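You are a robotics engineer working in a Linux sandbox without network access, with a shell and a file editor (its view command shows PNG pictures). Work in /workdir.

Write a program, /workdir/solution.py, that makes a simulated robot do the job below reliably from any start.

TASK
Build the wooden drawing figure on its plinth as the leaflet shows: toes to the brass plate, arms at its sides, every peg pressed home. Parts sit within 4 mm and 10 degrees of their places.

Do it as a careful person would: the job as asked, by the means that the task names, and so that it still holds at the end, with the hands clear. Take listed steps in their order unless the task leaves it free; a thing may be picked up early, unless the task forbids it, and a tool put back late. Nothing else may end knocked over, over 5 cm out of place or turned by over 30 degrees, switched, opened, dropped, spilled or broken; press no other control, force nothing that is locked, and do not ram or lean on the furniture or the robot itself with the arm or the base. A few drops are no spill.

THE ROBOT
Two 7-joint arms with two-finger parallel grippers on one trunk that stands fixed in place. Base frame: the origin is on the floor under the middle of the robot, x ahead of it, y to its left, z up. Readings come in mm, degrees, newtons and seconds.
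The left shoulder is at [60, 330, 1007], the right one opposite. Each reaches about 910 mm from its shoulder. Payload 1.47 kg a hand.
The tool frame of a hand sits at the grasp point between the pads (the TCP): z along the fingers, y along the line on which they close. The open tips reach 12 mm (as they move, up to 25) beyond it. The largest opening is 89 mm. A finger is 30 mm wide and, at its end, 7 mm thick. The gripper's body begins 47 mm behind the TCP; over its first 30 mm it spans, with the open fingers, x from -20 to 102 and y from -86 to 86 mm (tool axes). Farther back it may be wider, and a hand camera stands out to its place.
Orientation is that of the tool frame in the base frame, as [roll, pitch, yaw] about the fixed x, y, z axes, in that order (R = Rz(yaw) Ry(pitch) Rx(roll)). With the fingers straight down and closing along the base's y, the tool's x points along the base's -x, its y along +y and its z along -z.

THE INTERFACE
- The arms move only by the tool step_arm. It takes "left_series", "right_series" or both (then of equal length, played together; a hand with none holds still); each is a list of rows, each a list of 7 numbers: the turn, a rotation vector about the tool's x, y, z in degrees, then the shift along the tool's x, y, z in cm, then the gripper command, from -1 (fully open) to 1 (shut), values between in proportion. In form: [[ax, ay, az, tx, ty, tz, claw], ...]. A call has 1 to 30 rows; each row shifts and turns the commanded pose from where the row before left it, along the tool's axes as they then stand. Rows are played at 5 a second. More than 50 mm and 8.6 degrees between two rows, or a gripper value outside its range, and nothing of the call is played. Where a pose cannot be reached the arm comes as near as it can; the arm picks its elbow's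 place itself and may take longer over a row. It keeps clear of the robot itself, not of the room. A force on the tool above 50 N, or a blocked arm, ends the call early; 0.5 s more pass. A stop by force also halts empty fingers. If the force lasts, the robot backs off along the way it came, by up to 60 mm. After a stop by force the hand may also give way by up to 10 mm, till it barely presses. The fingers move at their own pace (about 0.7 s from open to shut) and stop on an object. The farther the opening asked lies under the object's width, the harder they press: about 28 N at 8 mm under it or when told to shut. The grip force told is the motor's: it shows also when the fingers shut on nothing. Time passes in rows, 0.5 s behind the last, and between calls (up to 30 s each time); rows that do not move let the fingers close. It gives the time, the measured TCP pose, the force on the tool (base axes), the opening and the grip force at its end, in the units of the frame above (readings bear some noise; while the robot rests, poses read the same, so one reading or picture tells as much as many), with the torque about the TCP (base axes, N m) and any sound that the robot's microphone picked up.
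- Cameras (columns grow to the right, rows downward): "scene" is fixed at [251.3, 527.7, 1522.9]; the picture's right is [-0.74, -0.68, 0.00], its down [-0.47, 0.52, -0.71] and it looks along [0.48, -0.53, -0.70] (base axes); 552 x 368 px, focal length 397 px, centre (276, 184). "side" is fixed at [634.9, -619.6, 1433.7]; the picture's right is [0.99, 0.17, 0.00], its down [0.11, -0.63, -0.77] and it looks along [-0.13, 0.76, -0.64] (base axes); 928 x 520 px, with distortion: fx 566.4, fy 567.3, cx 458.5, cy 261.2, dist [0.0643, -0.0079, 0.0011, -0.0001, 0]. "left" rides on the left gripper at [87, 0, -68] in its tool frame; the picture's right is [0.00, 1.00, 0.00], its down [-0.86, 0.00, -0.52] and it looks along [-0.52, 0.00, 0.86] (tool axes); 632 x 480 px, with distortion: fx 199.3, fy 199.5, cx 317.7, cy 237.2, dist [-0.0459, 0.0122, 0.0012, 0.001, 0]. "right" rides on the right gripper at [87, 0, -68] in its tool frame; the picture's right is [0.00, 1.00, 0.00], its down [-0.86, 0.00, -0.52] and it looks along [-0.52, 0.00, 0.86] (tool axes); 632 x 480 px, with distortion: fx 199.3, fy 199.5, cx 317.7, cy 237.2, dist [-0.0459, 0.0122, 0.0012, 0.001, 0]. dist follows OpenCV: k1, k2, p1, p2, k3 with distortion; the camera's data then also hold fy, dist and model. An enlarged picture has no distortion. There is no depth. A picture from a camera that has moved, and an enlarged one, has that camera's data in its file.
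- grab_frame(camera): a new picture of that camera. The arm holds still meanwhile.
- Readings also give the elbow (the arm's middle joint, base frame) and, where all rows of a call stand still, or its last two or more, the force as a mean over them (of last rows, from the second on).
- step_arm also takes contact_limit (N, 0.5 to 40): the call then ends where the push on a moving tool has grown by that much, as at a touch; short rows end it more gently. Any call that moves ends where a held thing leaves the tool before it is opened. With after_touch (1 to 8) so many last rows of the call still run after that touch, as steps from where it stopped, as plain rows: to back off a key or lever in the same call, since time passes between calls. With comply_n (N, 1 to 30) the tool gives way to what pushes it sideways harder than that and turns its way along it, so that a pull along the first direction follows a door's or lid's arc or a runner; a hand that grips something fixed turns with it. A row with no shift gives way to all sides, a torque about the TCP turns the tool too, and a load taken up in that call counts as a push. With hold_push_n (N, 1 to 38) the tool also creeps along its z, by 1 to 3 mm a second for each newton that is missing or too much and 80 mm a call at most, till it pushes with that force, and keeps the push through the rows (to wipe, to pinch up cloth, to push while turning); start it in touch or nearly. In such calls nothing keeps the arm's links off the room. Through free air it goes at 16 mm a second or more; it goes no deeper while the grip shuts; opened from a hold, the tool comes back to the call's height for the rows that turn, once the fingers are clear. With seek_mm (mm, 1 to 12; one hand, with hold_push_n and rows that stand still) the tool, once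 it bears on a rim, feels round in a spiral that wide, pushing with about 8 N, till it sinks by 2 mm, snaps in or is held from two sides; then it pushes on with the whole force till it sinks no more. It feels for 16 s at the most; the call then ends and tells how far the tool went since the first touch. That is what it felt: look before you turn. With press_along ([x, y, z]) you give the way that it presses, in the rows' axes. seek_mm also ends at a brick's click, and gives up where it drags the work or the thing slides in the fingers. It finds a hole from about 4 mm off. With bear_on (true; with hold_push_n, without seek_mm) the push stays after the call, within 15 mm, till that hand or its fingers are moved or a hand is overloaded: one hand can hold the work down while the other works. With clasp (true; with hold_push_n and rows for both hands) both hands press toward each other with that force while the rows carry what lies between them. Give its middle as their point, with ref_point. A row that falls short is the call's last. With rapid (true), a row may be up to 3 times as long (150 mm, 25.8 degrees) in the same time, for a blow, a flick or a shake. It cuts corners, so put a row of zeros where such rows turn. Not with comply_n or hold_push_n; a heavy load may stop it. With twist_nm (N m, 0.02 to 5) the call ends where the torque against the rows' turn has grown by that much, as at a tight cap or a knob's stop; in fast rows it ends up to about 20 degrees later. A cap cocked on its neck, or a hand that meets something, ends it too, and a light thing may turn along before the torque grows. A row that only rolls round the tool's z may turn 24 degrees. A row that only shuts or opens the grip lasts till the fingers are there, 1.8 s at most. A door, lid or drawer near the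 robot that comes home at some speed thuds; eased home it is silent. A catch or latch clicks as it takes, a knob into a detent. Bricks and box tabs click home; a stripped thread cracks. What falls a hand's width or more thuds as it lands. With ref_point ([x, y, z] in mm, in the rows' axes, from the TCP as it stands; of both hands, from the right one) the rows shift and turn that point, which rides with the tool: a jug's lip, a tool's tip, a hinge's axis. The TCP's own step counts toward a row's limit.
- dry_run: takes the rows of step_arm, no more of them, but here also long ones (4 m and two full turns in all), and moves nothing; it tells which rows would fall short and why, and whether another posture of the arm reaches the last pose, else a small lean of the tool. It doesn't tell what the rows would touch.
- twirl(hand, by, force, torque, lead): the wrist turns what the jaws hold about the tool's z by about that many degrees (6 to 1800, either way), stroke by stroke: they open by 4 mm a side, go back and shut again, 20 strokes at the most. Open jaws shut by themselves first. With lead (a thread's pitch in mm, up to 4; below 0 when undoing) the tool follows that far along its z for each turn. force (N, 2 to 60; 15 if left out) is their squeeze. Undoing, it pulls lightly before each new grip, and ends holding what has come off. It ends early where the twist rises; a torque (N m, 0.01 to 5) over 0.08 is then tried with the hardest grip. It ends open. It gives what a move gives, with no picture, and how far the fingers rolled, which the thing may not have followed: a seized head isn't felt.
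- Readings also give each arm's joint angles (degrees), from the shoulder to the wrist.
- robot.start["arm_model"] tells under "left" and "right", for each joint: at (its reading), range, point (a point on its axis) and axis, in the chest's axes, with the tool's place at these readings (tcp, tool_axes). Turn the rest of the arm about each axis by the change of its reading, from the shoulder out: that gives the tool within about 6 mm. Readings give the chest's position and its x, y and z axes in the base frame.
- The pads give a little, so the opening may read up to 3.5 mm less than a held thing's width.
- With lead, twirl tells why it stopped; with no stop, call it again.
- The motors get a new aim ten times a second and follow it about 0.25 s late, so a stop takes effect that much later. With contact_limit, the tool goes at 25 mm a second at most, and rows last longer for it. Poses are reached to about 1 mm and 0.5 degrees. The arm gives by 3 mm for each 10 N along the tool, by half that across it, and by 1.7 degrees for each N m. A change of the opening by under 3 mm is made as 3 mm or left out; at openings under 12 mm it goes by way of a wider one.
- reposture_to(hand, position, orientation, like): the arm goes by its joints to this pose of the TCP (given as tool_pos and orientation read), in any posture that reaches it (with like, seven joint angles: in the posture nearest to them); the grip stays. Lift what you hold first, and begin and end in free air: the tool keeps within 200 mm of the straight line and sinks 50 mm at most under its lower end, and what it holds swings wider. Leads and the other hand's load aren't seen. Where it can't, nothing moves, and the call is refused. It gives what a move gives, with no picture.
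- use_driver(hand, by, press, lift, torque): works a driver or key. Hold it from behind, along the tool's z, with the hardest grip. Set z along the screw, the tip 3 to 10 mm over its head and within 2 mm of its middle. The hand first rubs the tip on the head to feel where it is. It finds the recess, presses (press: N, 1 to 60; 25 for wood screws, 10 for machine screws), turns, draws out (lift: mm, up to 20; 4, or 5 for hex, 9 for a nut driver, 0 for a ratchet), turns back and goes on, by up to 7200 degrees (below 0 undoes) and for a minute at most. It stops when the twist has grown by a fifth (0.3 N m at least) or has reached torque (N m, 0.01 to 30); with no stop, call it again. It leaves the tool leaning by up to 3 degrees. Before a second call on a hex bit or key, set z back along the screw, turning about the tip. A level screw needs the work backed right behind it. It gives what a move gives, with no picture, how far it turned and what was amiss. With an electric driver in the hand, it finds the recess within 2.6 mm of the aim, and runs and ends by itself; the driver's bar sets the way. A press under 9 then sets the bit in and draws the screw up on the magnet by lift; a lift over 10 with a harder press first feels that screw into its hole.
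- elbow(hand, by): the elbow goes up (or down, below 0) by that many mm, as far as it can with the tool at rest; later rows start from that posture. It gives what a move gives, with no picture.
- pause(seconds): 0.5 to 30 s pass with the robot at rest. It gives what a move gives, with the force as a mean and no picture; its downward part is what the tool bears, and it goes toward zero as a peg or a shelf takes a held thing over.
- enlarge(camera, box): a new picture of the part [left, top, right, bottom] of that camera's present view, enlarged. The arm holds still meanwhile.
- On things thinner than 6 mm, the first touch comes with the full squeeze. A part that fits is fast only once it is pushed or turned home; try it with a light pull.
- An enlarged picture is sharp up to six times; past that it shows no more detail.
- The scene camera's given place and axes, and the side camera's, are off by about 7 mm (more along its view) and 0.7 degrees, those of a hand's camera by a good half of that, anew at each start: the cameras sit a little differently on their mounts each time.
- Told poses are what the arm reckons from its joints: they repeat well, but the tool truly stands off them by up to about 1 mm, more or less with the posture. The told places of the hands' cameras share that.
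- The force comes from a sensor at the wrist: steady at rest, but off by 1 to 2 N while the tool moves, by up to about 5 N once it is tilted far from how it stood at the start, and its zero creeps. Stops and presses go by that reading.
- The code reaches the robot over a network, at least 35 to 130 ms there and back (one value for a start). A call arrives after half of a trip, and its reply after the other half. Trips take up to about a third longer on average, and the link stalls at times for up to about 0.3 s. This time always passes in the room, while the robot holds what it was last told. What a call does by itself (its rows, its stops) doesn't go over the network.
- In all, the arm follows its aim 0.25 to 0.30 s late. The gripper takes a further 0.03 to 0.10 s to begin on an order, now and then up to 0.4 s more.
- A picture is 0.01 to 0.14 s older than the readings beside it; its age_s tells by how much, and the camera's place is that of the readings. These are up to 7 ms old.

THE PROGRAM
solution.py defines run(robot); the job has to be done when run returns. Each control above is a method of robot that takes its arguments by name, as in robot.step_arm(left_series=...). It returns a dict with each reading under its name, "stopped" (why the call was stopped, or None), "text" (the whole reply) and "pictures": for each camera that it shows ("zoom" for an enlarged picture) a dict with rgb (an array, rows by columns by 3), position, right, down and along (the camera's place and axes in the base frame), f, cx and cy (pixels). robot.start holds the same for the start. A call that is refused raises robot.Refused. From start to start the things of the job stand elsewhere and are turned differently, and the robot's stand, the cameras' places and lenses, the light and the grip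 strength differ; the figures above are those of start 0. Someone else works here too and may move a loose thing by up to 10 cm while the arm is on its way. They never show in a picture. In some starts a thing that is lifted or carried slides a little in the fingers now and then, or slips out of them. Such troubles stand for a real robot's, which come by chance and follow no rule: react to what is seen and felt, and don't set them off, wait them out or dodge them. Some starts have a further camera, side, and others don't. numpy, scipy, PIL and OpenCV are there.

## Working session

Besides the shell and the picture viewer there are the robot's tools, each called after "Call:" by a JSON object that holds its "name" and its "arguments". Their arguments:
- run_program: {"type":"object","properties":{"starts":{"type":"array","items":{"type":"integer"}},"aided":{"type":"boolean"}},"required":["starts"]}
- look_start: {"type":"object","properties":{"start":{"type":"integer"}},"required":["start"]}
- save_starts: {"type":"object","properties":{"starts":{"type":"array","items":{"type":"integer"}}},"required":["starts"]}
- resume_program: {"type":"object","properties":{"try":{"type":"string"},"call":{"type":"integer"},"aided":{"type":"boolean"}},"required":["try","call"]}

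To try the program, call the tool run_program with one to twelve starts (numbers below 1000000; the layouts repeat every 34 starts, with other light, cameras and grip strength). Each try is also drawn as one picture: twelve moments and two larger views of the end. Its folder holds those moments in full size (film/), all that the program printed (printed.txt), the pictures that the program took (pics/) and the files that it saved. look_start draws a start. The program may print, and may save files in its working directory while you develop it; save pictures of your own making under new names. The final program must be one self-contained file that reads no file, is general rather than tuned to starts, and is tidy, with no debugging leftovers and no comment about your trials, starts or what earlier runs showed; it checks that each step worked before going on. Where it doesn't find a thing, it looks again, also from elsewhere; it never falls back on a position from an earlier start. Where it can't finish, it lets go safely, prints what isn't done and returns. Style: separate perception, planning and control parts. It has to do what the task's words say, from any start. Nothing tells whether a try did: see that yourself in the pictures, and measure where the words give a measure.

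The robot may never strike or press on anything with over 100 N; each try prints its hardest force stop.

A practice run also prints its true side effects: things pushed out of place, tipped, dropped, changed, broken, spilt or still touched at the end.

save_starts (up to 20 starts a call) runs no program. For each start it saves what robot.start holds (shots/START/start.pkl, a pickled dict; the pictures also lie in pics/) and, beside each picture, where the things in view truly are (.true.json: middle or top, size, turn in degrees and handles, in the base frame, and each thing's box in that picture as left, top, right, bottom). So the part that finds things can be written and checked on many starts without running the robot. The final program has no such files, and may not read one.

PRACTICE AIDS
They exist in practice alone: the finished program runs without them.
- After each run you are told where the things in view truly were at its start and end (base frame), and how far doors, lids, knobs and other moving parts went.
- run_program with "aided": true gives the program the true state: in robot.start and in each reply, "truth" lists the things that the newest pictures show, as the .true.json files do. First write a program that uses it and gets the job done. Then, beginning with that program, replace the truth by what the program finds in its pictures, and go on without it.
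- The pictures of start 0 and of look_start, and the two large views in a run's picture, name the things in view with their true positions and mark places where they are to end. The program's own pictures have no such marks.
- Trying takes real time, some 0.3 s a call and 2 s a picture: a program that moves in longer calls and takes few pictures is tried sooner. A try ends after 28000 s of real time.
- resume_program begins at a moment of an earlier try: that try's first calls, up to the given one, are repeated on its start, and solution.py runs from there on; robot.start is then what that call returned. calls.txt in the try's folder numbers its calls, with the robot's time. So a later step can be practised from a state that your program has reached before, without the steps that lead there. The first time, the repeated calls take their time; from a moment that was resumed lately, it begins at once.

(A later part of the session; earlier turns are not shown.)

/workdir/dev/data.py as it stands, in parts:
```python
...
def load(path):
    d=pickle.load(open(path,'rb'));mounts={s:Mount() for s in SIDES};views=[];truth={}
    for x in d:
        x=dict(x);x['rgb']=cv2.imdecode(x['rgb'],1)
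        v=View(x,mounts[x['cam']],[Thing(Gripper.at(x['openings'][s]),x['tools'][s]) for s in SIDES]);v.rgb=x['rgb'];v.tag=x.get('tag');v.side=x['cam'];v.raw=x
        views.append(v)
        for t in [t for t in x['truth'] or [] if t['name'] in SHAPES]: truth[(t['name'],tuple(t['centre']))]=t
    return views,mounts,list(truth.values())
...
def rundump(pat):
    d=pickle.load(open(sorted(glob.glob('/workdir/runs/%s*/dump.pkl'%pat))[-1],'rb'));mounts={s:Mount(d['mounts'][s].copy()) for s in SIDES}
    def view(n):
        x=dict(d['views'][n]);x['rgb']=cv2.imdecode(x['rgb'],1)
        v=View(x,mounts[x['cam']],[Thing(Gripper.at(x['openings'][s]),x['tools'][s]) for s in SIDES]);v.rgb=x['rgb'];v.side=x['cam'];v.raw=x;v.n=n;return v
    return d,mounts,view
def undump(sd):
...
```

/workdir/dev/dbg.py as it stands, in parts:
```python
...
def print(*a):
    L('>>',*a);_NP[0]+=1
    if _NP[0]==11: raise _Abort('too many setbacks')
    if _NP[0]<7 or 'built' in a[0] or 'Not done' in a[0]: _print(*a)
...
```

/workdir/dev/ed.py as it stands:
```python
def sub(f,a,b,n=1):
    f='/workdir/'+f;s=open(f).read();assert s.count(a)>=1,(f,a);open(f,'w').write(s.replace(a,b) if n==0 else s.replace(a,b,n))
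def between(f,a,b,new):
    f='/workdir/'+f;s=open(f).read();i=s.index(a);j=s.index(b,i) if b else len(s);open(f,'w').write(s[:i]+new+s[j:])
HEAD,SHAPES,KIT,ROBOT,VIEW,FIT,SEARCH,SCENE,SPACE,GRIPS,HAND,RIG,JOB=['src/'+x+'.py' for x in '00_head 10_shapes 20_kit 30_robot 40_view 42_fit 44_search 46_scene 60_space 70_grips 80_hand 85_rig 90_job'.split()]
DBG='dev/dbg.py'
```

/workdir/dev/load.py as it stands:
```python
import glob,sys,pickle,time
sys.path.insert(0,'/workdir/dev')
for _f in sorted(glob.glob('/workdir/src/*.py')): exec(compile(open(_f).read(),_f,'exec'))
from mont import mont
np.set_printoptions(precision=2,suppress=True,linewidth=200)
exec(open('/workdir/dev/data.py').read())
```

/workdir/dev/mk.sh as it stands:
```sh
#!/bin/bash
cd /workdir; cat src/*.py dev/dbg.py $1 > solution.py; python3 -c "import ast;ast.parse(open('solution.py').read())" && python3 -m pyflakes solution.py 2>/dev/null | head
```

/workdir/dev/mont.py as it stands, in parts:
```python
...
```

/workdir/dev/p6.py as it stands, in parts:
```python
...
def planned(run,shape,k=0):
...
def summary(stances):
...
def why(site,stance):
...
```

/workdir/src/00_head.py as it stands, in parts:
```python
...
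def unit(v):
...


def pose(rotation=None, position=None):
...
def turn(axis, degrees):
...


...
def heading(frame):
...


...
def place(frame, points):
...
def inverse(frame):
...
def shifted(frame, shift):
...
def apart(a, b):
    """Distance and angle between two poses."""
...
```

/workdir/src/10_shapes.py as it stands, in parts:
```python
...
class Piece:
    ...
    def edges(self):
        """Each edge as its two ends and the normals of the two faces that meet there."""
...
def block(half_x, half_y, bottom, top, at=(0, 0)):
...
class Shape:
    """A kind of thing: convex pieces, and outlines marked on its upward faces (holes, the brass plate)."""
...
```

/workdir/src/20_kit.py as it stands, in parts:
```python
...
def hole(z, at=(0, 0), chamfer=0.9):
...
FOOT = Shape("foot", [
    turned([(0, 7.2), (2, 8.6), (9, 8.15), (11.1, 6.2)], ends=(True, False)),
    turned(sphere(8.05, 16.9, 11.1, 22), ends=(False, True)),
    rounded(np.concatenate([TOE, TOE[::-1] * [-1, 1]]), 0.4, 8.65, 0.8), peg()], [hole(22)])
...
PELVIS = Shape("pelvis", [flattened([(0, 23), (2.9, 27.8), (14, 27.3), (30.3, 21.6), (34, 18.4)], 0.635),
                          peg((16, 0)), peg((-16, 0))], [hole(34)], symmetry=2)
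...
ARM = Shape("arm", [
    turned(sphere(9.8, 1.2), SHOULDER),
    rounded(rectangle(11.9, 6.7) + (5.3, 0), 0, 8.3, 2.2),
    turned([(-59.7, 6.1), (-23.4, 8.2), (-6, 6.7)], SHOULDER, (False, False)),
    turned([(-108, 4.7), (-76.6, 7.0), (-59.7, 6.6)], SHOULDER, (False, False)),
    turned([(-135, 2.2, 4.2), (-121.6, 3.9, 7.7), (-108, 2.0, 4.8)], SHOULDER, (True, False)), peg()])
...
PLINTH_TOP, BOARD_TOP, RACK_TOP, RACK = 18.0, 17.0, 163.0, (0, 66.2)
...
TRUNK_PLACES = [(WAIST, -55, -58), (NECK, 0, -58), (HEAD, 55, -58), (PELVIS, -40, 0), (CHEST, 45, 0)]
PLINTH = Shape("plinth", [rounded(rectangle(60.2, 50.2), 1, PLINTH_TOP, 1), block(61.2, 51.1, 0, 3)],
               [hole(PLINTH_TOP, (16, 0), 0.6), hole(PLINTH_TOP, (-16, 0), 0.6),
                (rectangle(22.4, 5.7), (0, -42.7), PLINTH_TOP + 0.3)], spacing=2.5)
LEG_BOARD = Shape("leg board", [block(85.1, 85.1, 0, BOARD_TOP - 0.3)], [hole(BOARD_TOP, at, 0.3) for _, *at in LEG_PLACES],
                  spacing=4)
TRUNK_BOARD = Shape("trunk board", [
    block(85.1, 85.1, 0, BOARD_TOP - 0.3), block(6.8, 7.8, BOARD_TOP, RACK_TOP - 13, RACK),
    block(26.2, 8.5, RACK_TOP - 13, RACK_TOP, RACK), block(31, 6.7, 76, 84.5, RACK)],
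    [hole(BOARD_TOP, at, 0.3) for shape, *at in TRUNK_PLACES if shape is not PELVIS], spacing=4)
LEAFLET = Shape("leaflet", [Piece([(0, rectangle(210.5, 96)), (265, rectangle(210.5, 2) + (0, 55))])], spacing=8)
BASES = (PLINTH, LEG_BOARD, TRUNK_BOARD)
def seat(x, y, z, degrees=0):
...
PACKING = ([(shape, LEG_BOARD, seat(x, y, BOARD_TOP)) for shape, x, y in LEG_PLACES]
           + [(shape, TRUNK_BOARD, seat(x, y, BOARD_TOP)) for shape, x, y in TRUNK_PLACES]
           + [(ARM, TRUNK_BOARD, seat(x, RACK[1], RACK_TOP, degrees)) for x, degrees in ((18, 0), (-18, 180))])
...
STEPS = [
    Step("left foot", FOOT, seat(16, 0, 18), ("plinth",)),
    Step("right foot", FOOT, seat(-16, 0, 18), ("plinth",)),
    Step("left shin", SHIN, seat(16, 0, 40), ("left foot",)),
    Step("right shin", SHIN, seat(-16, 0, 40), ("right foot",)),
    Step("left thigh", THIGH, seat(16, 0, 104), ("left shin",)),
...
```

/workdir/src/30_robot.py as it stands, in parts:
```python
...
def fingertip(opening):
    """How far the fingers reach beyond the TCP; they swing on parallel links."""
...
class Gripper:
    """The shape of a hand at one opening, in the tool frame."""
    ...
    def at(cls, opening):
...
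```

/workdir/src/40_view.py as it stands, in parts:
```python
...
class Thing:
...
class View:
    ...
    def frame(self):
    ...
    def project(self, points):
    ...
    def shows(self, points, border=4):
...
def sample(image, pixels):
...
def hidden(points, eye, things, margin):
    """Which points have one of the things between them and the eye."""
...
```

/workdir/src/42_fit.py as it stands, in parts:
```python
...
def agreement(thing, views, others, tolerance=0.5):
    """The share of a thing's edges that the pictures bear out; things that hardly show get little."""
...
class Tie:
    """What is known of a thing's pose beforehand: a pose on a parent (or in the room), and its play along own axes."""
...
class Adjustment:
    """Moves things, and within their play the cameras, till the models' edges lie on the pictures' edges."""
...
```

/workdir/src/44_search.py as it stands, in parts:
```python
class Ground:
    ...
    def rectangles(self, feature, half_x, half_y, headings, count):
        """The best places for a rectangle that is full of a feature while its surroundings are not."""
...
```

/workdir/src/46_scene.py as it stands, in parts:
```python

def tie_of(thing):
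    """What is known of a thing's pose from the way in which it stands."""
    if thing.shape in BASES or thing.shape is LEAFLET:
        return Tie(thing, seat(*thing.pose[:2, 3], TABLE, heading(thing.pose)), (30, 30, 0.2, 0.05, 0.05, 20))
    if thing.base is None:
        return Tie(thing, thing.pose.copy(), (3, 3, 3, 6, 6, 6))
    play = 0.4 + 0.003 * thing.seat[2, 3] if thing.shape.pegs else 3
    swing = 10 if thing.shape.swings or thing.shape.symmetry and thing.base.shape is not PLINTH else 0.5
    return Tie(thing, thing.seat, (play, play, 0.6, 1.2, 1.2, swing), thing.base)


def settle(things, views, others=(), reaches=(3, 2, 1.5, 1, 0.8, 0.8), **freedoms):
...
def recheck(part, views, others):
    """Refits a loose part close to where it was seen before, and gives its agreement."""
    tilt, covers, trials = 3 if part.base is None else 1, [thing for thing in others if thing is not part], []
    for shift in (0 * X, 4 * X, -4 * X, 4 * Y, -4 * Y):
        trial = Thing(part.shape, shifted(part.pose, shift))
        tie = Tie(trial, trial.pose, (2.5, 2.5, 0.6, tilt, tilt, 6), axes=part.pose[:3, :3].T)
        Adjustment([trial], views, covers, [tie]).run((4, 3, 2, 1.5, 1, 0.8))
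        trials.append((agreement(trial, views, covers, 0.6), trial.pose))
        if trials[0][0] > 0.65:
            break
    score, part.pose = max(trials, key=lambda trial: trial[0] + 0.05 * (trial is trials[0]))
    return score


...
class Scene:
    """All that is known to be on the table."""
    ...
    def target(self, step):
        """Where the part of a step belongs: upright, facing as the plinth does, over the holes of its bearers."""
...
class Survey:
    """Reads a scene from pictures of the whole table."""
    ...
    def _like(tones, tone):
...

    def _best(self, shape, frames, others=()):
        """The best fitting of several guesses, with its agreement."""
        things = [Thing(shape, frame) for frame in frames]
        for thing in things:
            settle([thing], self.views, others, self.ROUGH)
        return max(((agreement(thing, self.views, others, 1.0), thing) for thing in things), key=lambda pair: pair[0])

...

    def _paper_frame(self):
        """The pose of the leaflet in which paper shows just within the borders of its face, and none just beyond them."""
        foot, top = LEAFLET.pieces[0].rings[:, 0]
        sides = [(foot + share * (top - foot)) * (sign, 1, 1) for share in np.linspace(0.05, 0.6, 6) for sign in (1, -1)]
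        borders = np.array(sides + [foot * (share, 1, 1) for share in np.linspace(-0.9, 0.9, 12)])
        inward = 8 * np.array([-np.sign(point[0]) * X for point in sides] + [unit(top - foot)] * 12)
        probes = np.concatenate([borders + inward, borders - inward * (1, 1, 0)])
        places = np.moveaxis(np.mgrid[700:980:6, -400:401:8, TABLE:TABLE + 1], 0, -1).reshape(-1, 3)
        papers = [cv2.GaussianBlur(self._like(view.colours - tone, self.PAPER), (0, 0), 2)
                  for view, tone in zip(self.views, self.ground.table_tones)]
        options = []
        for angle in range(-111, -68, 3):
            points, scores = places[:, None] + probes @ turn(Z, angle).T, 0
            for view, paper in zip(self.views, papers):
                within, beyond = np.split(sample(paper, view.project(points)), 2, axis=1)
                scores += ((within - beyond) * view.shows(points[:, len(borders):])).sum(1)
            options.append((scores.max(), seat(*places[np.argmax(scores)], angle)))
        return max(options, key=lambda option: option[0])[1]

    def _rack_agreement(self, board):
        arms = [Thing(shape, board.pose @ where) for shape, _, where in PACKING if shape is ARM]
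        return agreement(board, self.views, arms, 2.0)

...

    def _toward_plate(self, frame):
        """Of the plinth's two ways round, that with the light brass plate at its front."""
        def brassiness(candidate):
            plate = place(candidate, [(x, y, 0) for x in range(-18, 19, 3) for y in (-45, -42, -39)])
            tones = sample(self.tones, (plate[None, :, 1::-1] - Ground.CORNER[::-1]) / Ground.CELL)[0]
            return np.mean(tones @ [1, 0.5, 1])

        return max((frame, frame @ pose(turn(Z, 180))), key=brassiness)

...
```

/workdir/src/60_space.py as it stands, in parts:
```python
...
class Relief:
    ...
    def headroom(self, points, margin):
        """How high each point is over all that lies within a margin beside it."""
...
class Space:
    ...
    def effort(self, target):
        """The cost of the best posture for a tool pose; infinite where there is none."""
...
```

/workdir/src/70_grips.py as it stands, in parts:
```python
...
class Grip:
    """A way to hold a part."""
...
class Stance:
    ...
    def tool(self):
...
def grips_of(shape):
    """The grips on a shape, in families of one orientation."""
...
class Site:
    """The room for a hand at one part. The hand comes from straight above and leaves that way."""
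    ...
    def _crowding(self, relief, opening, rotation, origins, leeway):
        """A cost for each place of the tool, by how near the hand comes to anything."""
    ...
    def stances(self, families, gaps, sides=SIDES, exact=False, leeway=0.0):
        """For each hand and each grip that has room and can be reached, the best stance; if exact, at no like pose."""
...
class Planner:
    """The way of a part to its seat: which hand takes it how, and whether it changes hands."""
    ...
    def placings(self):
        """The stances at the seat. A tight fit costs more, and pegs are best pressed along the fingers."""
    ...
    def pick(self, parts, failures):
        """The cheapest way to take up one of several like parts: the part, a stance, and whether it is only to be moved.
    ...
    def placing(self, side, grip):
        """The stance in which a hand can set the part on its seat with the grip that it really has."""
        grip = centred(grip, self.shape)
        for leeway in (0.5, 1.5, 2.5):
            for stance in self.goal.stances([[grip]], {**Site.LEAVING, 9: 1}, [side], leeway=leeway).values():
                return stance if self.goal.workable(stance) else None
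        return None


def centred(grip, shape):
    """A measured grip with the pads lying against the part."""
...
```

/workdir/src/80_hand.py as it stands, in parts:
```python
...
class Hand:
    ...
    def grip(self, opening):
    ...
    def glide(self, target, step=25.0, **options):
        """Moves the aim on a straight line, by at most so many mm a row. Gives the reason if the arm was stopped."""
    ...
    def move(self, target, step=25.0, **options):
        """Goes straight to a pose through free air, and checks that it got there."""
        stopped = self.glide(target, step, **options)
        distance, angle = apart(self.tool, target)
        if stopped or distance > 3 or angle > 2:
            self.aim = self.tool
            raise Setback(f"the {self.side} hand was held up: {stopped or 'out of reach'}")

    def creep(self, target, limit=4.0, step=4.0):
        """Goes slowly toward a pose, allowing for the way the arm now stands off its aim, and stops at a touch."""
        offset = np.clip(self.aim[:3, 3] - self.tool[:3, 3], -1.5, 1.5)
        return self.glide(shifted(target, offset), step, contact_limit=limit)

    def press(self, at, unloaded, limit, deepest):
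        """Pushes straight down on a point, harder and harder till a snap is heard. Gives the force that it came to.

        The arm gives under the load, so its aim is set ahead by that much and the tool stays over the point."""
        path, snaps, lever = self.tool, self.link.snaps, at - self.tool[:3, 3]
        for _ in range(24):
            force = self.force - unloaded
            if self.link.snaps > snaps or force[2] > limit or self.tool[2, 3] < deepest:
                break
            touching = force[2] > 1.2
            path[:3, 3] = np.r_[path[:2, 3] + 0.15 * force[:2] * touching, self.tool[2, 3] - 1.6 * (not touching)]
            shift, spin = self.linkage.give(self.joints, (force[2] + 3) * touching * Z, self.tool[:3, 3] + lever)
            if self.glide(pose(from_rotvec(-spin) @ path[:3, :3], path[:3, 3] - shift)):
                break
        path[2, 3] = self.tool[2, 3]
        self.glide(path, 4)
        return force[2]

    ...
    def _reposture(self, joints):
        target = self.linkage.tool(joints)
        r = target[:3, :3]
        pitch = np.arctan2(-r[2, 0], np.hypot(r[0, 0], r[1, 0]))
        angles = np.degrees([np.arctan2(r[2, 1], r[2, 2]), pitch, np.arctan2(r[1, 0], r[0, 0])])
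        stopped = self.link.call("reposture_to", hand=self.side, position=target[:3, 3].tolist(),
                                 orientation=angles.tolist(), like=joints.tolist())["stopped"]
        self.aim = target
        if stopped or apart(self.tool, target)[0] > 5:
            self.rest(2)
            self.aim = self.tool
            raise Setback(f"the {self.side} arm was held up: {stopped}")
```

View /tmp/o.png

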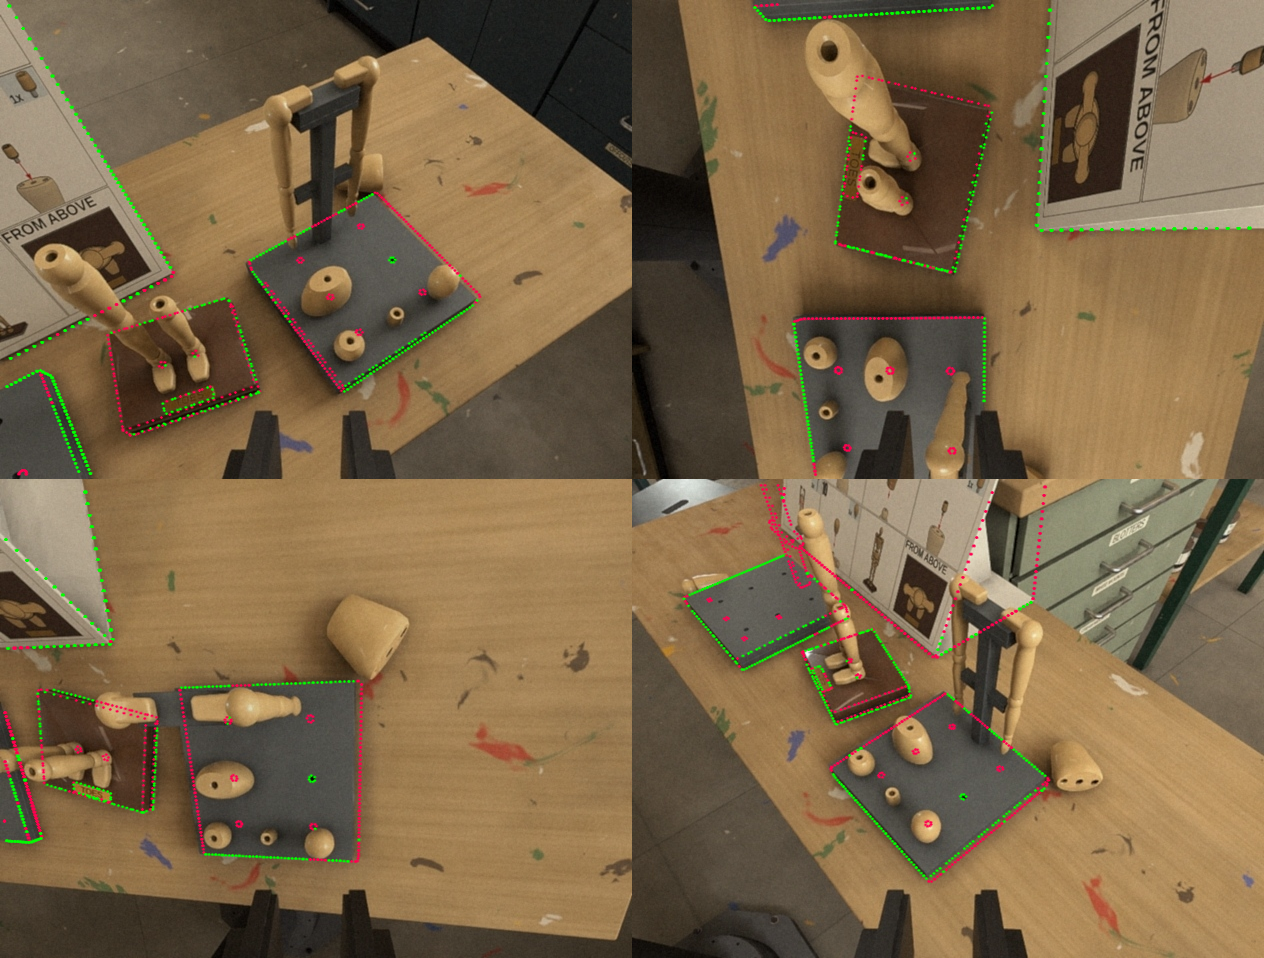

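```bash
cd /workdir; cat > dev/s13.py <<'EOF'
exec(open('/workdir/dev/load.py').read())
def allsurveys(pats):
    for pat in pats:
      for path in sorted(glob.glob('/workdir/runs/'+pat)):
        run=path.split('/')[-1];d,mounts,view=rundump(run[:-1]+'['+run[-1]+']');V=d['views'];n=0;k=0
        while n+8<=len(V):
            ns=[m for m in range(n,min(n+(10 if n==0 else 8),len(V))) if abs(V[m]['f']/V[0]['f']-1)<.02]
            if len(ns)==8 and ns[0]==n:
                if k<3 or k%4==0:
                    T={t['name']:t for m in ns for t in V[m]['truth'] or []}
                    yield '%s#%d'%(run[4:],k),[view(m) for m in ns],T
                n=ns[-1]+1;k+=1
            else: n+=1
def greyness(S,frame):
    pts=place(frame,[(0,RACK[1],z) for z in range(60,161,10)])
    return np.concatenate([S._like(sample(v.colours,v.project(pts[None]))[0]-t,S.GREY)[v.shows(pts)] for v,t in zip(S.views,S.ground.table_tones)]).mean()
if __name__=='__main__':
  out=[]
  for name,views,T in allsurveys(('037_start*','038_start*','039_start*')):
    S=Survey(views);fr=list(S.ground.rectangles(S._like(S.tones,S.GREY),85,85,range(0,90,3),2));fr.sort(key=lambda f:f[1,3])
    g=np.array([[greyness(S,f@pose(turn(Z,a))) for a in range(0,360,90)] for f in fr])
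    right=int(np.argmin([abs(heading(fr[0]@pose(turn(Z,a)))+90) for a in range(0,360,90)]));t=g[0,right];g[0,right]=0
    out.append((t-g.max(),t,g.max(),name))
  for o in sorted(out)[:8]: print('%.2f %.2f %.2f %s'%o)
  print(len(out),np.median([o[:3] for o in out],0))
EOF
time python3 dev/s13.py; cat /tmp/p7.txt
```

```text
-0.57 0.14 0.72 start76#12
-0.57 0.16 0.73 start76#4
-0.55 0.16 0.71 start76#2
-0.54 0.15 0.69 start76#8
-0.50 0.14 0.64 start76#1
-0.45 0.12 0.57 start79#2
-0.41 0.16 0.57 start80#2
-0.41 0.12 0.52 start11#4
55 [-0.25  0.16  0.42]
 0 
 1 
 2 
real	0m34.915s
user	0m33.235s
sys	0m1.547s
```

```bash
cd /workdir; cat > /tmp/t.py <<'EOF'
__name__='x';exec(open('/workdir/dev/s13.py').read())
RK=Shape('rack',TRUNK_BOARD.pieces[1:],spacing=4)
out=[]
for name,views,T in allsurveys(('037_start*','038_start*','039_start*')):
    S=Survey(views);fr=list(S.ground.rectangles(S._like(S.tones,S.GREY),85,85,range(0,90,3),2));fr.sort(key=lambda f:f[1,3])
    slabs=[Thing(LEG_BOARD,f) for f in fr];settle(slabs,views,reaches=S.ROUGH);fr=[s.pose for s in slabs]
    def dark(frame):
        pts=place(frame,[(0,RACK[1],z) for z in range(40,161,10)]);arms=[Thing(shape,frame@where) for shape,_,where in PACKING if shape is ARM]
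        c=np.concatenate([(sample(v.colours,v.project(pts[None]))[0]-t)[v.shows(pts)&~hidden(pts,v.eye,arms+v.grippers,3)] for v,t in zip(S.views,S.ground.table_tones)]);return c
    def score(frame):
        c=dark(frame);t=Thing(RK,frame);arms=[Thing(shape,frame@where) for shape,_,where in PACKING if shape is ARM]
        Adjustment([t],views,arms,[Tie(t,frame,(3,3,.3,.1,.1,1.5))]).run((4,3,2,1.5),80)
        c=dark(t.pose)
        return ((c[:,0]<-.5)&(c[:,1]<-.25)).mean(),agreement(t,views,arms,.8)
    g=np.array([[score(f@pose(turn(Z,a))) for a in range(0,360,90)] for f in fr])
    right=int(np.argmin([abs(heading(fr[0]@pose(turn(Z,a)))+90) for a in range(0,360,90)]));t=g[0,right].copy();g[0,right]=0;g=g.reshape(-1,2)
    out.append((t.sum()-g.sum(1).max(),*t,*g.max(0),*np.median(dark(fr[0]@pose(turn(Z,90*right))),0),name))
for o in sorted(out)[:6]: print(np.array(o[:-1]),o[-1])
A=np.array([o[:-1] for o in out]);print(len(out),np.median(A,0),A.min(0),A.max(0),(A[:,1]-A[:,3]).min(),(A[:,2]-A[:,4]).min())
EOF
time python3 /tmp/t.py;cat /tmp/p7.txt
```

```text
[ 0.78  0.56  0.45  0.17  0.13 -0.6  -0.46 -0.1 ] start28#2
[ 0.8   0.65  0.51  0.29  0.19 -0.71 -0.5  -0.1 ] start75#0
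[ 0.82  0.52  0.52  0.14  0.11 -0.68 -0.5  -0.12] start75#1
[ 0.87  0.64  0.53  0.24  0.14 -0.69 -0.5  -0.11] start21#0
[ 0.88  0.71  0.52  0.27  0.12 -0.74 -0.49 -0.11] start21#1
[ 0.93  0.74  0.46  0.15  0.14 -0.63 -0.52 -0.11] start3#0
55 [ 1.18  0.92  0.53  0.15  0.12 -0.78 -0.47 -0.1 ] [ 0.78  0.52  0.44  0.02  0.08 -0.9  -0.52 -0.12] [ 1.44  0.98  0.61  0.29  0.19 -0.57 -0.43 -0.07] 0.362934362934363 0.30875206687773993
 0 
 1 
 2 
 3 
 4 
real	1m16.518s
user	1m13.850s
sys	0m1.718s
```

```bash
cd /workdir; cat > /tmp/e.py <<'EOF'
exec(open('/workdir/dev/ed.py').read())
between(KIT,'TRUNK_BOARD = Shape(','LEAFLET =','''ARM_RACK = Shape("rack", [block(6.8, 7.8, BOARD_TOP, RACK_TOP - 13, RACK), block(26.2, 8.5, RACK_TOP - 13, RACK_TOP, RACK),
                          block(31, 6.7, 76, 84.5, RACK)], spacing=4)
TRUNK_BOARD = Shape("trunk board", LEG_BOARD.pieces + ARM_RACK.pieces,
                    [hole(BOARD_TOP, at, 0.3) for shape, *at in TRUNK_PLACES if shape is not PELVIS], spacing=4)
''')
between(SCENE,'    def _best(self, shape','    def _paper_frame','''    def _best(self, shape, frames, others=(), reaches=ROUGH):
        """The best fitting of several guesses, with its agreement."""
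        things = [Thing(shape, frame) for frame in frames]
        for thing in things:
            settle([thing], self.views, others, reaches)
        return max(((agreement(thing, self.views, others, 1.0), thing) for thing in things), key=lambda pair: pair[0])

    def _polished(self, shape, frame, others=()):
        """The best fit around a pose, which may have caught a wrong one of several parallel edges."""
        return self._best(shape, [frame @ pose(None, nudge) for nudge in NUDGES], others, (3, 2.5, 2, 1.5, 1, 1))

    def fixtures(self, fingers):
        """The plinth, the boards and the leaflet. With views of the fingers, the cameras' mounts are refined too."""
        slabs = [Thing(LEG_BOARD, frame) for frame in self.ground.rectangles(self._like(self.tones, self.GREY), 85, 85, range(0, 90, 3), 2)]
        settle(slabs, self.views, reaches=self.ROUGH, fingers=fingers)
        quarters = [[slab.pose @ seat(0, 0, 0, angle) for angle in range(0, 360, 90)] for slab in slabs]
        racks = np.array([[self._rack_agreement(frame) for frame in frames] for frames in quarters])
        which, quarter = np.unravel_index(np.argmax(racks), racks.shape)
        scores, boards = zip(self._polished(LEG_BOARD, max(quarters[1 - which], key=self._filling)),
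                             self._polished(TRUNK_BOARD, quarters[which][quarter]))
        _, plinth = self._best(PLINTH, map(self._toward_plate, self.ground.rectangles(
            self._like(self.tones, self.BROWN), 60, 50, range(0, 180, 4), 2)), boards)
        score, plinth = self._polished(PLINTH, plinth.pose, boards)
        if min(*scores, score) < 0.35 or racks.max() < 0.25:
            return None
        return Scene(plinth, boards, self._best(LEAFLET, [self._paper_frame()], boards)[1])

''')
between(SCENE,'    def _rack_agreement(self','    def _toward_plate','''    def _rack_agreement(self, frame):
        """How well the rack of a trunk board shows near a pose."""
        rack, arms = Thing(ARM_RACK, frame), [Thing(shape, frame @ where) for shape, _, where in PACKING if shape is ARM]
        Adjustment([rack], self.views, arms, [Tie(rack, frame, (3, 3, 0.3, 0.1, 0.1, 1.5))]).run((4, 3, 2, 1.5), 80)
        return agreement(rack, self.views, arms, 0.8)

    def _filling(self, frame):
        """How well the holes of a leg board and the parts that should stand in them show."""
        parts = [Thing(shape, frame @ where) for shape, base, where in PACKING if base is LEG_BOARD]
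        return (agreement(Thing(LEG_BOARD, frame), self.views, [], 1.2)
                + 0.1 * sum(agreement(part, self.views, [], 1.5) for part in parts))

''')
sub(SCENE,'''    for shift in (0 * X, 4 * X, -4 * X, 4 * Y, -4 * Y):
''','''    for shift in NUDGES:
''')
sub(SCENE,'''def tie_of(thing):''','''NUDGES = 4 * np.array([0 * X, X, -X, Y, -Y])  # shifts from which a fit is begun anew


def tie_of(thing):''')
EOF
python3 /tmp/e.py; grep -n "class Shape" -A12 src/10_shapes.py | head -30; cat > /tmp/t.py <<'EOF'
__name__='x';exec(open('/workdir/dev/s13.py').read())
out=[]
for name,views,T in allsurveys(('037_start*','038_start*','039_start*')):
    if name.endswith('#2') or name.endswith('#8'): continue
    S=Survey(views);t=time.time();sc=S.fixtures([])
    if sc is None: print(name,'NONE');continue
    row=[]
    for th,n in zip([sc.plinth,*sc.boards],('figure plinth','leg board','trunk board')):
        row+=[agreement(th,views,sc.things(),1.0)]+([np.linalg.norm(th.pose[:2,3]-T[n]['centre'][:2]),abs((heading(th.pose)-T[n]['yaw']+180)%360-180)] if n in T else [0,0])
    out.append(row)
    if max(row[1::3])>3 or max(row[2::3])>2: print(name,np.array(row))
A=np.array(out);print(len(A),np.median(A,0),A.min(0),A.max(0),time.time()-t)
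EOF
time python3 /tmp/t.py;cat /tmp/p7.txt
```

```text
94:class Shape:
95-    """A kind of thing: convex pieces, and outlines marked on its upward faces (holes, the brass plate)."""
96-
97-    def __init__(self, name, pieces, marks=(), spacing=1.2, symmetry=1):
98-        self.name = name
99-        self.pieces = pieces
100-        self.hulls = [piece.hull for piece in pieces]
101-        self.symmetry = symmetry  # the number of like positions about its z; 0 for a round thing
102-        self.corners = np.concatenate([hull.corners for hull in self.hulls])
103-        self.middle = (self.corners.min(0) + self.corners.max(0)) / 2
104-        self.radius = np.linalg.norm(self.corners - self.middle, axis=1).max()
105-        self.height = self.corners[:, 2].max()
106-        self.girth = 1.1 * np.ptp(self.corners, axis=0).min()
42 [0.69 0.94 0.23 0.68 0.85 0.11 0.67 1.08 0.16] [0.56 0.03 0.   0.51 0.06 0.   0.5  0.15 0.02] [0.77 2.09 0.67 0.86 2.02 0.44 0.73 2.5  0.63] 6.558156728744507
 0 
 1 
 2 
 3 
 4 
 5 
 6 
 7 
 8 
 9 
10 
11 
real	4m36.060s
user	4m33.620s
sys	0m1.464s
```

```bash
cd /workdir; cat > /tmp/t.py <<'EOF'
import re,glob,numpy as np
E=[];
for f in sorted(glob.glob('/workdir/runs/039*/log.txt')):
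    Ls=open(f).read().splitlines()
    for i,l in enumerate(Ls):
        m=re.match(r' *(\d+) creep (\w+) \[(.*?)\] F \[.*\] $',l)
        if m:
            e=np.array(m[3].split(),float);kind='pick' if 'recheck' in Ls[i-1] else 'take' if 'shut' in Ls[i+1] else 'other';E.append((kind,e,f[-15:-8],m[1],Ls[i-1][5:22]))
for k in ('pick','take','other'):
    A=np.array([e[1] for e in E if e[0]==k]);n=np.linalg.norm(A,axis=1);print(k,len(A),A.mean(0).round(2),A.std(0).round(2),np.percentile(n,(50,90,97,100)).round(1))
for e in sorted(E,key=lambda e:-np.linalg.norm(e[1]))[:10]: print(e)
EOF
python3 /tmp/t.py; sed -n '/^ 79[0-9]\|^ 80[0-9]\|^ 81[0-9]/p' runs/039_start89/log.txt | cut -c1-150; grep -n "" runs/039_start89/calls.txt | awk -F'[ :]+' '{print}' | grep -E " (79[2-9]|80[0-9]|810)\.[0-9]" | cut -c1-200 | head -20
```

```text
pick 186 [-0.08 -0.02 -0.17] [0.46 0.54 0.68] [0.8 1.5 1.9 2.8]
take 24 [-0.02 -0.09  0.12] [0.39 0.38 0.35] [0.5 0.9 1.3 1.3]
other 491 [ 0.01 -0.    0.01] [0.4  0.47 0.49] [0.6 1.1 1.4 3.9]
('other', array([ 0.6, -0.6,  3.8]), 'start74', '1573', 'creep right [-0.1')
('other', array([-0.3,  0.4,  3.5]), 'start74', '1594', 'creep right [-0.2')
('pick', array([ 0.1,  1.8, -2.2]), 'start78', '647', 'recheck pelvis 0.')
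('pick', array([ 0.3, -0.5, -2.5]), 'start76', '746', 'recheck pelvis 0.')
('pick', array([-0.2,  1.6, -1.7]), 'start74', '931', 'recheck pelvis 0.')
('other', array([ 1.8, -1.2,  0.9]), 'start74', '1306', "placing ('right',")
('other', array([ 0.1, -1.9,  1.3]), 'start76', '582', "placing ('right',")
('pick', array([ 1.2,  0.3, -1.9]), 'start70', '1082', 'recheck pelvis 0.')
('pick', array([-0.4,  0.5, -2.1]), 'start81', '724', 'recheck pelvis 0.')
('other', array([ 0.7, -0.6, -1.9]), 'start78', '1210', "placing ('right',")
 794 recheck pelvis 0.88 [-1.1  0.2 -0.2] [ 0.   0.1 -0.2] v 78
 806 creep left [-0.3  1.5 -1.1] F [ 0.3 -0.1  0.5] 
 807 shut left 34.80
 810 >> pelvis: the left hand was held up: out of reach
 810 LAY
 817 creep left [-0.5 -0.  -0.8] F [0.  0.  0.3] 
612:612 793.3 s reposture_to
613:613 794.1 s step_arm
614:614 794.2 s enlarge
615:615 795.3 s step_arm
616:616 801.9 s step_arm
617:617 805.8 s step_arm
618:618 807.0 s step_arm
619:619 808.6 s step_arm
620:620 810.5 s step_arm
```

```bash
cd /workdir; cat > /tmp/e.py <<'EOF'
exec(open('/workdir/dev/ed.py').read())
sub(HAND,'if stopped or distance > 3 or angle > 2:','if stopped or distance > 6 or angle > 2.5:')
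sub(HAND,'if stopped or apart(self.tool, target)[0] > 5:','if stopped or apart(self.tool, target)[0] > 7:')
sub(HAND,'''arm was held up: {stopped}")''','''arm was held up: {stopped or 'it fell short'}")''')
between(HAND,'    def creep(self','    def press(self','''    def creep(self, target, limit=4.0, step=4.0):
        """Goes slowly toward a pose, allowing for the way the arm stands off its aim, and stops at a touch."""
        way = target[:3, 3] - self.tool[:3, 3]
        for goal in [shifted(target, -30 * unit(way))] * bool(np.linalg.norm(way) > 60) + [target]:
            offset = np.clip(self.aim[:3, 3] - self.tool[:3, 3], -3, 3)
            stopped = self.glide(shifted(goal, offset), step, contact_limit=limit)
            if stopped:
                return stopped
        return None

''')
EOF
python3 /tmp/e.py; cat > /tmp/t.py <<'EOF'
exec(open('/workdir/dev/p6.py').read())
d,mounts,view=rundump('039_start7[2]')
e=[e for e in d['events'] if e[0]=='held' and e[5]==[38]][0];sc=undump(e[6]);g=Grip(inverse(e[3])@e[4],16.1);print(g.tool)
st=max([s for s in STEPS[:2] if s.name not in sc.figure],key=lambda s:sc.target(s)[0,3]);P=Planner(sc,st);print(st.name,list(sc.figure));g=centred(g,FOOT);print(g.width)
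for lw in (.5,1.5,2.5):
    for s in P.goal.stances([[g]],{5:0,9:1},['right'],leeway=lw).values(): print(lw,s.cost,why(P.goal,s))
summary(P.placings)
EOF
python3 /tmp/t.py; grep -B2 -A12 "plan NONE" runs/039_start79/log.txt | cut -c1-130 | grep -v STATE; grep "PLAN\|match [a-z]* 0.[6-9]" runs/039_start79/log.txt | head -14 | cut -c1-120
```

```text
[[-0.    1.    0.02 -1.45]
 [ 1.    0.    0.05  2.64]
 [ 0.05  0.02 -1.   32.34]
 [ 0.    0.    0.    1.  ]]
left foot ['plinth', 'right foot']
16.579508268884087
   left (0, -2, 6) 17.5 (0.0,0.0,-1.0):7.2 1
   right (0, -2, 6) 17.5 (0.0,0.0,-1.0):6.8 (0.0,-0.3,-1.0):8.6 2
   left (0, 0, 16.9) 16.1 (0.0,0.7,-0.7):4.0 (0.0,0.9,-0.5):4.2 (0.0,0.0,-1.0):4.3 (0.0,0.5,-0.9):4.6 (0.0,1.0,-0.3):5.1 (0.3,0.0,-1.0):5.3 9
   right (0, 0, 16.9) 16.1 (0.0,0.0,-1.0):4.0 (0.0,0.7,-0.7):4.0 (0.0,0.9,-0.5):4.2 (0.0,0.5,-0.9):4.5 (0.0,1.0,-0.3):5.0 (-0.3,0.0,-1.0):5.0 12
   left (0, -16, 6.5) 18 (0.0,0.0,-1.0):5.2 (0.0,0.7,-0.7):7.3 (0.0,-0.3,-1.0):7.6 (0.0,0.3,-1.0):9.0 (0.0,0.9,-0.5):10.5 (0.0,1.0,-0.3):10.6 6
   right (0, -16, 6.5) 18 (0.0,0.0,-1.0):4.9 (0.0,-0.3,-1.0):6.7 (0.0,0.7,-0.7):7.2 (0.0,-0.5,-0.9):7.3 (0.0,0.3,-1.0):8.8 (0.0,1.0,-0.3):10.5 7
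   left (0, -10.9, 6.5) 39 (0.0,0.0,-1.0):5.9 (0.3,0.0,-1.0):7.5 (0.5,0.0,-0.9):7.8 (-0.3,0.0,-1.0):8.0 (0.7,0.0,-0.7):8.1 (0.9,0.0,-0.5):11.4 6
   right (0, -10.9, 6.5) 39 (0.0,0.0,-1.0):5.6 (0.3,0.0,-1.0):7.4 (-0.3,0.0,-1.0):7.5 (-0.5,0.0,-0.9):7.6 (-0.7,0.0,-0.7):7.9 (0.5,0.0,-0.9):8.0 7
 349 DONE left foot
 349 plan NONE
 349 >> foot: there is no way to take it
 430 recheck chest 0.56 [-0.5 -0.2  1.4] [ 0.1  0.8 -0.5] v 38
 430 recheck waist ball 0.56 [-0.   0.1  1.1] [-0.5  0.9 -0.9] v 38
 430 recheck shin 0.59 [1.  0.1 0.6] [ 0.2 -0.4 -0.3] v 38
 430 recheck shin 0.54 [-0.1 -0.6  0.4] [ 0.1 -0.5 -0.4] v 38
 430 recheck foot 0.57 [0.3 0.3 0.8] [-2.2  0.9  0.2] v 38
 430 recheck neck 0.43 [-0.3  0.2  1. ] [ 3.6 -1.8 -0.7] v 38
 430 surveyed cpu 14 missing [] plinth [712.7  32.5] -87.1 leaflet [883. 228.] -90
 430 PLAN shin lean 84 [707. 357. 749.] left MOVE cost 23.00 w 71.25 open 87.25 tilt 0 cpu 2
 455 recheck shin 0.86 [-1.7 -1.5  0. ] [ 0.2 -0.5 -0.2] v 46
 458 creep left [-0.1  0.2  0.9] F [0.1 0.  0.7] 
 125   match chest 0.95 [ 636. -254.  763.] [ 636. -252.  763.] lean 108 [10, 11]
 170   match shin 0.88 [707. 357. 749.] [705. 356. 749.] lean 85 [14, 15]
 192   match shin 0.90 [609. 130. 749.] [609. 130. 749.] lean 85 [16, 17]
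 210   match foot 0.87 [658. 342. 749.] [657. 341. 749.] lean 94 [18, 19]
 232   match neck 0.89 [ 551. -100.  748.] [551. -99. 748.] lean 97 [20, 21]
 254   match foot 0.80 [532. 308. 748.] [531. 308. 749.] lean 93 [22, 23]
 254 PLAN foot lean 93 [531. 308. 749.] left HANDOVER cost 9.96 w 8.30 open 24.30 tilt 4 cpu 2
 430 PLAN shin lean 84 [707. 357. 749.] left MOVE cost 23.00 w 71.25 open 87.25 tilt 0 cpu 2
 495   match shin 0.89 [627. 430. 751.] [627. 427. 749.] lean 85 [47, 48]
 495 PLAN foot lean 96 [658. 342. 748.] left MOVE cost 14.21 w 39.38 open 55.38 tilt 0 cpu 1
 534   match foot 0.83 [717. 490. 750.] [719. 479. 749.] lean 93 [50, 51]
 534 PLAN foot lean 93 [719. 479. 749.] left HANDOVER cost 13.69 w 8.30 open 24.30 tilt 3 cpu 1
 621 PLAN shin lean 85 [627. 427. 749.] left direct cost 4.17 w 19.60 open 35.60 tilt 55 cpu 4
 695 PLAN shin lean 85 [609. 130. 749.] left HANDOVER cost 13.38 w 72.00 open 88.00 tilt 5 cpu 4
```

```bash
cd /workdir; cat >> /tmp/t.py <<'EOF'
T=P.goal.frame@g.tool;print(T[:3,3],P.goal.spaces['right'].effort(T),[P.goal._crowding(r,o,T[:3,:3],T[None,:3,3],2.5) for r,o in ((P.goal.bare,g.width),(P.goal.full,g.width+5))])
pts=place(T,Gripper.at(g.width+5).points);h=P.goal.full.headroom(pts,0);n=np.argsort(h)[:3];print(h[n],place(inverse(P.goal.frame),pts[n]))
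EOF
sed -i 's/^summary(P.placings)//' /tmp/t.py; python3 /tmp/t.py | tail -5; cat /tmp/p7.txt | tr '\n' '|'
```

```text
16.579508268884087
[594.62 -74.28 790.09] 0.746857186974198 [array([0.]), array([inf])]
[-5.28 -1.68  1.91] [[-24.75   1.    15.54]
 [-24.82   0.82  19.14]
 [-24.89   0.64  22.73]]
 0 | 1 | 2 | 3 | 4 | 5 | 6 | 7 | 8 | 9 |10 |11 |12 |13 |
```

```bash
cd /workdir; sed -n 1,62p src/30_robot.py
```

```text
FULL_OPENING = 88.8
EYE = np.array([87.0, 0.0, -68.0])  # a hand camera's place in the tool frame
EYE_AXES = np.array([[0, 1, 0], [-0.8556, 0, -0.5176], [-0.5176, 0, 0.8556]])  # its right, down and along


def fingertip(opening):
    """How far the fingers reach beyond the TCP; they swing on parallel links."""
    return np.sqrt(55 ** 2 - (opening / 2 - 8.5) ** 2) - 29.7


def finger_plates(opening):
    """The two pads and the plates behind them, as a shape to match in a picture."""
    tip, pieces = fingertip(opening), []
    for half_x, half_y, y, start, end in ((14.65, 1, 1.1, -38, -1.45), (16, 2.45, 4.55, -20, -0.2)):
        levels = [(tip + z, rectangle(half_x - less, half_y)) for z, less in ((start, 0), (end - 2.2, 0), (end, 1.8))]
        pieces += [Piece(levels, (0, sign * (opening / 2 + y)), (False, True)) for sign in (1, -1)]
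    return Shape("fingers", pieces)


class Gripper:
    """The shape of a hand at one opening, in the tool frame."""

    def __init__(self, opening):
        pad, tip = opening / 2, fingertip(opening)
        corner = [np.interp(opening, (0, 20, 40, 60, FULL_OPENING), values)
                  for values in ((53, 61, 69, 77, 86), (-39, -42, -48, -55, -67))]
        plate = [(x, y, z) for x, z in ((15.5, tip - 38), (15.5, tip - 2), (13.5, tip)) for y in (pad, pad + 7)]
        backing = list(itertools.product([8], (pad + 7, pad + 13.5), (tip - 45, tip - 9)))
        inner = [(15, y + dy, z + dz) for y, z in ((pad + 11.5, tip - 45), (20, -75)) for dy, dz in oval(8, 8, 8)]
        outer = [(7, *point) for point in ((pad + 13.5, tip - 33), corner, (corner[0], corner[1] - 14), (35, -90))]
        self.fingers = [Hull(np.concatenate([np.array(points) * [1, sign, 1], np.array(points) * [-1, sign, 1]]))
                        for points in (plate, backing, inner, outer) for sign in (1, -1)]
        self.hulls = self.fingers + self.palm()
        self.middle, self.radius = np.array([15.0, 0, -85]), 135
        self.points = np.concatenate([hull.skin(4 if n < 4 else 7) for n, hull in enumerate(self.fingers)]
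                                     + [self.palm_points()])
        self.coarse = self.points[np.unique(np.round(self.points / 22), axis=0, return_index=True)[1]]

    @staticmethod
    @functools.cache
    def palm():
        body = [(x, y, z) for xs, z in (((-20, 30), -47), ((-37, 37), -150)) for x in xs for y in (-52, 52)]
        strut = [(x + d, y, z + d) for x, z in ((36, -120), (92, -90)) for d in (-7, 7) for y in (-8, 8)]
        return [Hull(body), Hull.box((-56, -30), (-25, 25), (-121, -80)), Hull(strut + [(30, 0, -128)]),
                Hull([(92 + dx, y, -82 + dz) for dx, dz in oval(21, 21, 8) for y in (-16, 16)]),
                Hull([(*point, z) for point in oval(42, 42, 10) for z in (-150, -200)])]

    @classmethod
    @functools.cache
    def palm_points(cls):
        return np.concatenate([hull.skin(10) for hull in cls.palm()])

    @classmethod
    def at(cls, opening):
        return cls._made(int(round(min(max(opening, 0), FULL_OPENING - 1))))

    @classmethod
    @functools.cache
    def _made(cls, opening):
        return cls(opening)
```

```bash
cd /workdir; sed -i 's/{\*\*Site.LEAVING, 9: 1}/{**Site.LEAVING, 9: 1, 3: 2}/' src/70_grips.py; for f in runs/03[1-9]*/log.txt; do awk -v f=$f '/PLAN/{p=$3" "$0} /left the tool/ && /!/{split(f,a,"/"); print a[2], $1, substr($0,9,22), substr(p,index(p,"PLAN")+5,20), substr(p,index(p," w "),28)}' $f; done | cut -c1-130; grep -h -A6 "PLAN pelvis" runs/039_start78/log.txt | cut -c1-120 | grep -v STATE
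```

```text
037_start21 1350 ! reposture_to heard:  arm lean 1 [682. -74  w 19.60 open 35.60 tilt 29 
038_start5 934 ! step_arm stopped in  pelvis lean 0 [615.   w 35.20 open 51.20 tilt 30 
039_start78 651 ! step_arm stopped in  pelvis lean 0 [ 616.  w 35.20 open 51.20 tilt 30 
039_start78 774 ! reposture_to heard:  pelvis lean 0 [ 616.  w 35.20 open 51.20 tilt 30 
039_start80 330 ! step_arm stopped in  foot lean 93 [657. 4  w 30.55 open 46.55 tilt 0 c
039_start80 908 ! reposture_to stopped foot lean 93 [678. 4  w 30.97 open 46.97 tilt 0 c
039_start80 1120 ! reposture_to stopped foot lean 93 [685. 4  w 39.45 open 55.45 tilt 0 c
 608 PLAN pelvis lean 0 [ 616. -161.  770.] right direct cost 4.38 w 35.20 open 51.20 tilt 30 cpu 1
 636 recheck pelvis 0.88 [ 0.1  0.2 -0.1] [-0.   0.  -0.2] v 68
 647 creep right [ 0.1  1.8 -2.2] F [0.4 0.  0.2] 
 648 shut right 35.20
 651    ! step_arm stopped in row 5 (right hand): the held thing left the tool; the commanded pose is now the measured o
 652 >> pelvis: the right hand was held up: stopped in row 5 (right hand): the held thing left the tool; the commanded p
 731 recheck chest 0.71 [-0.2  0.4  1.4] [ 1.1 -0.3 -0.1] v 69
--
 731 PLAN pelvis lean 0 [ 616. -160.  770.] right direct cost 6.97 w 35.20 open 51.20 tilt 30 cpu 1
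 756 recheck pelvis 0.88 [ 0.2  0.1 -0.1] [-0.1  0.  -0.2] v 77
 767 creep right [-0.5 -0.3 -1.7] F [0.6 0.  0.5] 
 768 shut right 35.20
 772 held pelvis 0.87 [-0.1 -0.5 -0.5] [ 0.9  1.  -1.4] v [78] cpu 0
 772 placing ('right', 1.2, array([ 0.3,  0.4, -0.9]))
 774    ! reposture_to heard: thud stopped (right hand): the held thing left the tool; the commanded pose is now the mea
--
 883 PLAN pelvis lean 99 [560. -74. 757.] right direct cost 8.43 w 55.40 open 71.40 tilt 55 cpu 1
 895 recheck pelvis 0.80 [-0.7  0.5 -0.1] [-0.6 -0.5 -0.1] v 89
 900 creep right [-0.4  0.5 -0.4] F [-0.4  0.1 -0.1] 
 902 shut right 54.80
 905 held pelvis 0.77 [ 0.3 -0.   0.1] [ 0.3 -0.1 -0.8] v [90] cpu 0
 905 placing ('right', 1.4, array([ 0.6, -0.4, -0.7]))
 918 creep right [-0.1  0.  -1. ] F [ 0.3 -0.1 -0.2] 
```

```bash
cd /workdir; cat > /tmp/t.py <<'EOF'
exec(open('/workdir/dev/p6.py').read())
for run in ('038_start5','039_start78','039_start70','039_start89'):
    sc,st,parts=planned(run,PELVIS,0);P=Planner(sc,st);p,s,mv=P.pick(parts,[])
    def cover(g):
        q=place(inverse(g.tool),[(0,0,z) for z in np.arange(0,30,.5)]);ok=(np.abs(q[:,0])<14.5)&(q[:,2]<fingertip(35)-1.45);return np.arange(0,30,.5)[ok][[0,-1]]
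    print(run,s.side,s.grip.tool[:3,2],'cover',cover(s.grip),'cost %.1f'%P.note[0])
    S=Site(PELVIS,p.pose,sc.things([p])).stances(grips_of(PELVIS),Site.TAKING);B={}
    for (side,g),t in S.items():
        if g.width<40 and g.width>35 and (side,g) in P.placings:
            k=(side,round(g.tool[0,2],1),cover(g)[0]);B[k]=min(B.get(k,99),t.cost+g.cost+P.placings[side,g].cost)
    print('   ',' '.join('%s %.1f z%.1f:%.1f'%(k[0][0],*k[1:],c) for k,c in sorted(B.items(),key=lambda i:i[1])[:9]))
EOF
python3 /tmp/t.py; grep -h -A5 "PLAN pelvis" runs/03[789]*/log.txt | grep "shut" | awk '{printf "%s ", $4}'
```

```text
038_start5 left [-0.5   0.   -0.87] cover [ 4.5 29.5] cost 4.5
    l -0.5 z4.5:4.5 l -0.3 z6.5:4.8 r -0.5 z4.5:4.9 r -0.3 z6.5:5.2 l -0.5 z6.5:5.3 l 0.5 z4.5:5.5 r -0.5 z6.5:5.7 l 0.3 z6.5:5.9 r 0.5 z4.5:5.9
039_start78 right [-0.5   0.   -0.87] cover [ 4.5 29.5] cost 4.4
    r -0.5 z4.5:4.4 r -0.5 z2.0:4.6 r -0.3 z6.5:5.6 l -0.5 z4.5:5.8 l -0.5 z2.0:6.0 r -0.5 z6.5:6.2 l -0.3 z6.5:6.9 l -0.5 z6.5:7.6
039_start70 right [-0.5   0.   -0.87] cover [ 6.5 29.5] cost 5.1
    r -0.5 z6.5:5.1 r -0.5 z4.5:5.3 l -0.5 z6.5:5.4 r -0.3 z6.5:5.5 l -0.5 z4.5:5.6 l -0.3 z6.5:6.0
039_start89 left [-0.5   0.   -0.87] cover [ 4.5 29.5] cost 4.4
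    l -0.5 z4.5:4.4 l -0.5 z2.0:4.6 r -0.5 z4.5:4.7 l -0.3 z6.5:4.7 r -0.3 z6.5:4.9 r -0.5 z2.0:4.9 l -0.5 z6.5:5.2 r -0.5 z6.5:5.5
35.10 34.80 35.10 34.80 34.80 34.70 35.20 35.20 34.70 34.80 34.80 35.10 35.20 35.20 35.20 35.20 54.80 34.70 35.20 35.20 34.80 34.80 34.80 
```

```bash
cd /workdir; dev/mk.sh; python3 -c "import ast;ast.parse(open('solution.py').read())"; python3 -m pyflakes solution.py 2>/dev/null | head -5
```

```text
(no output)
```

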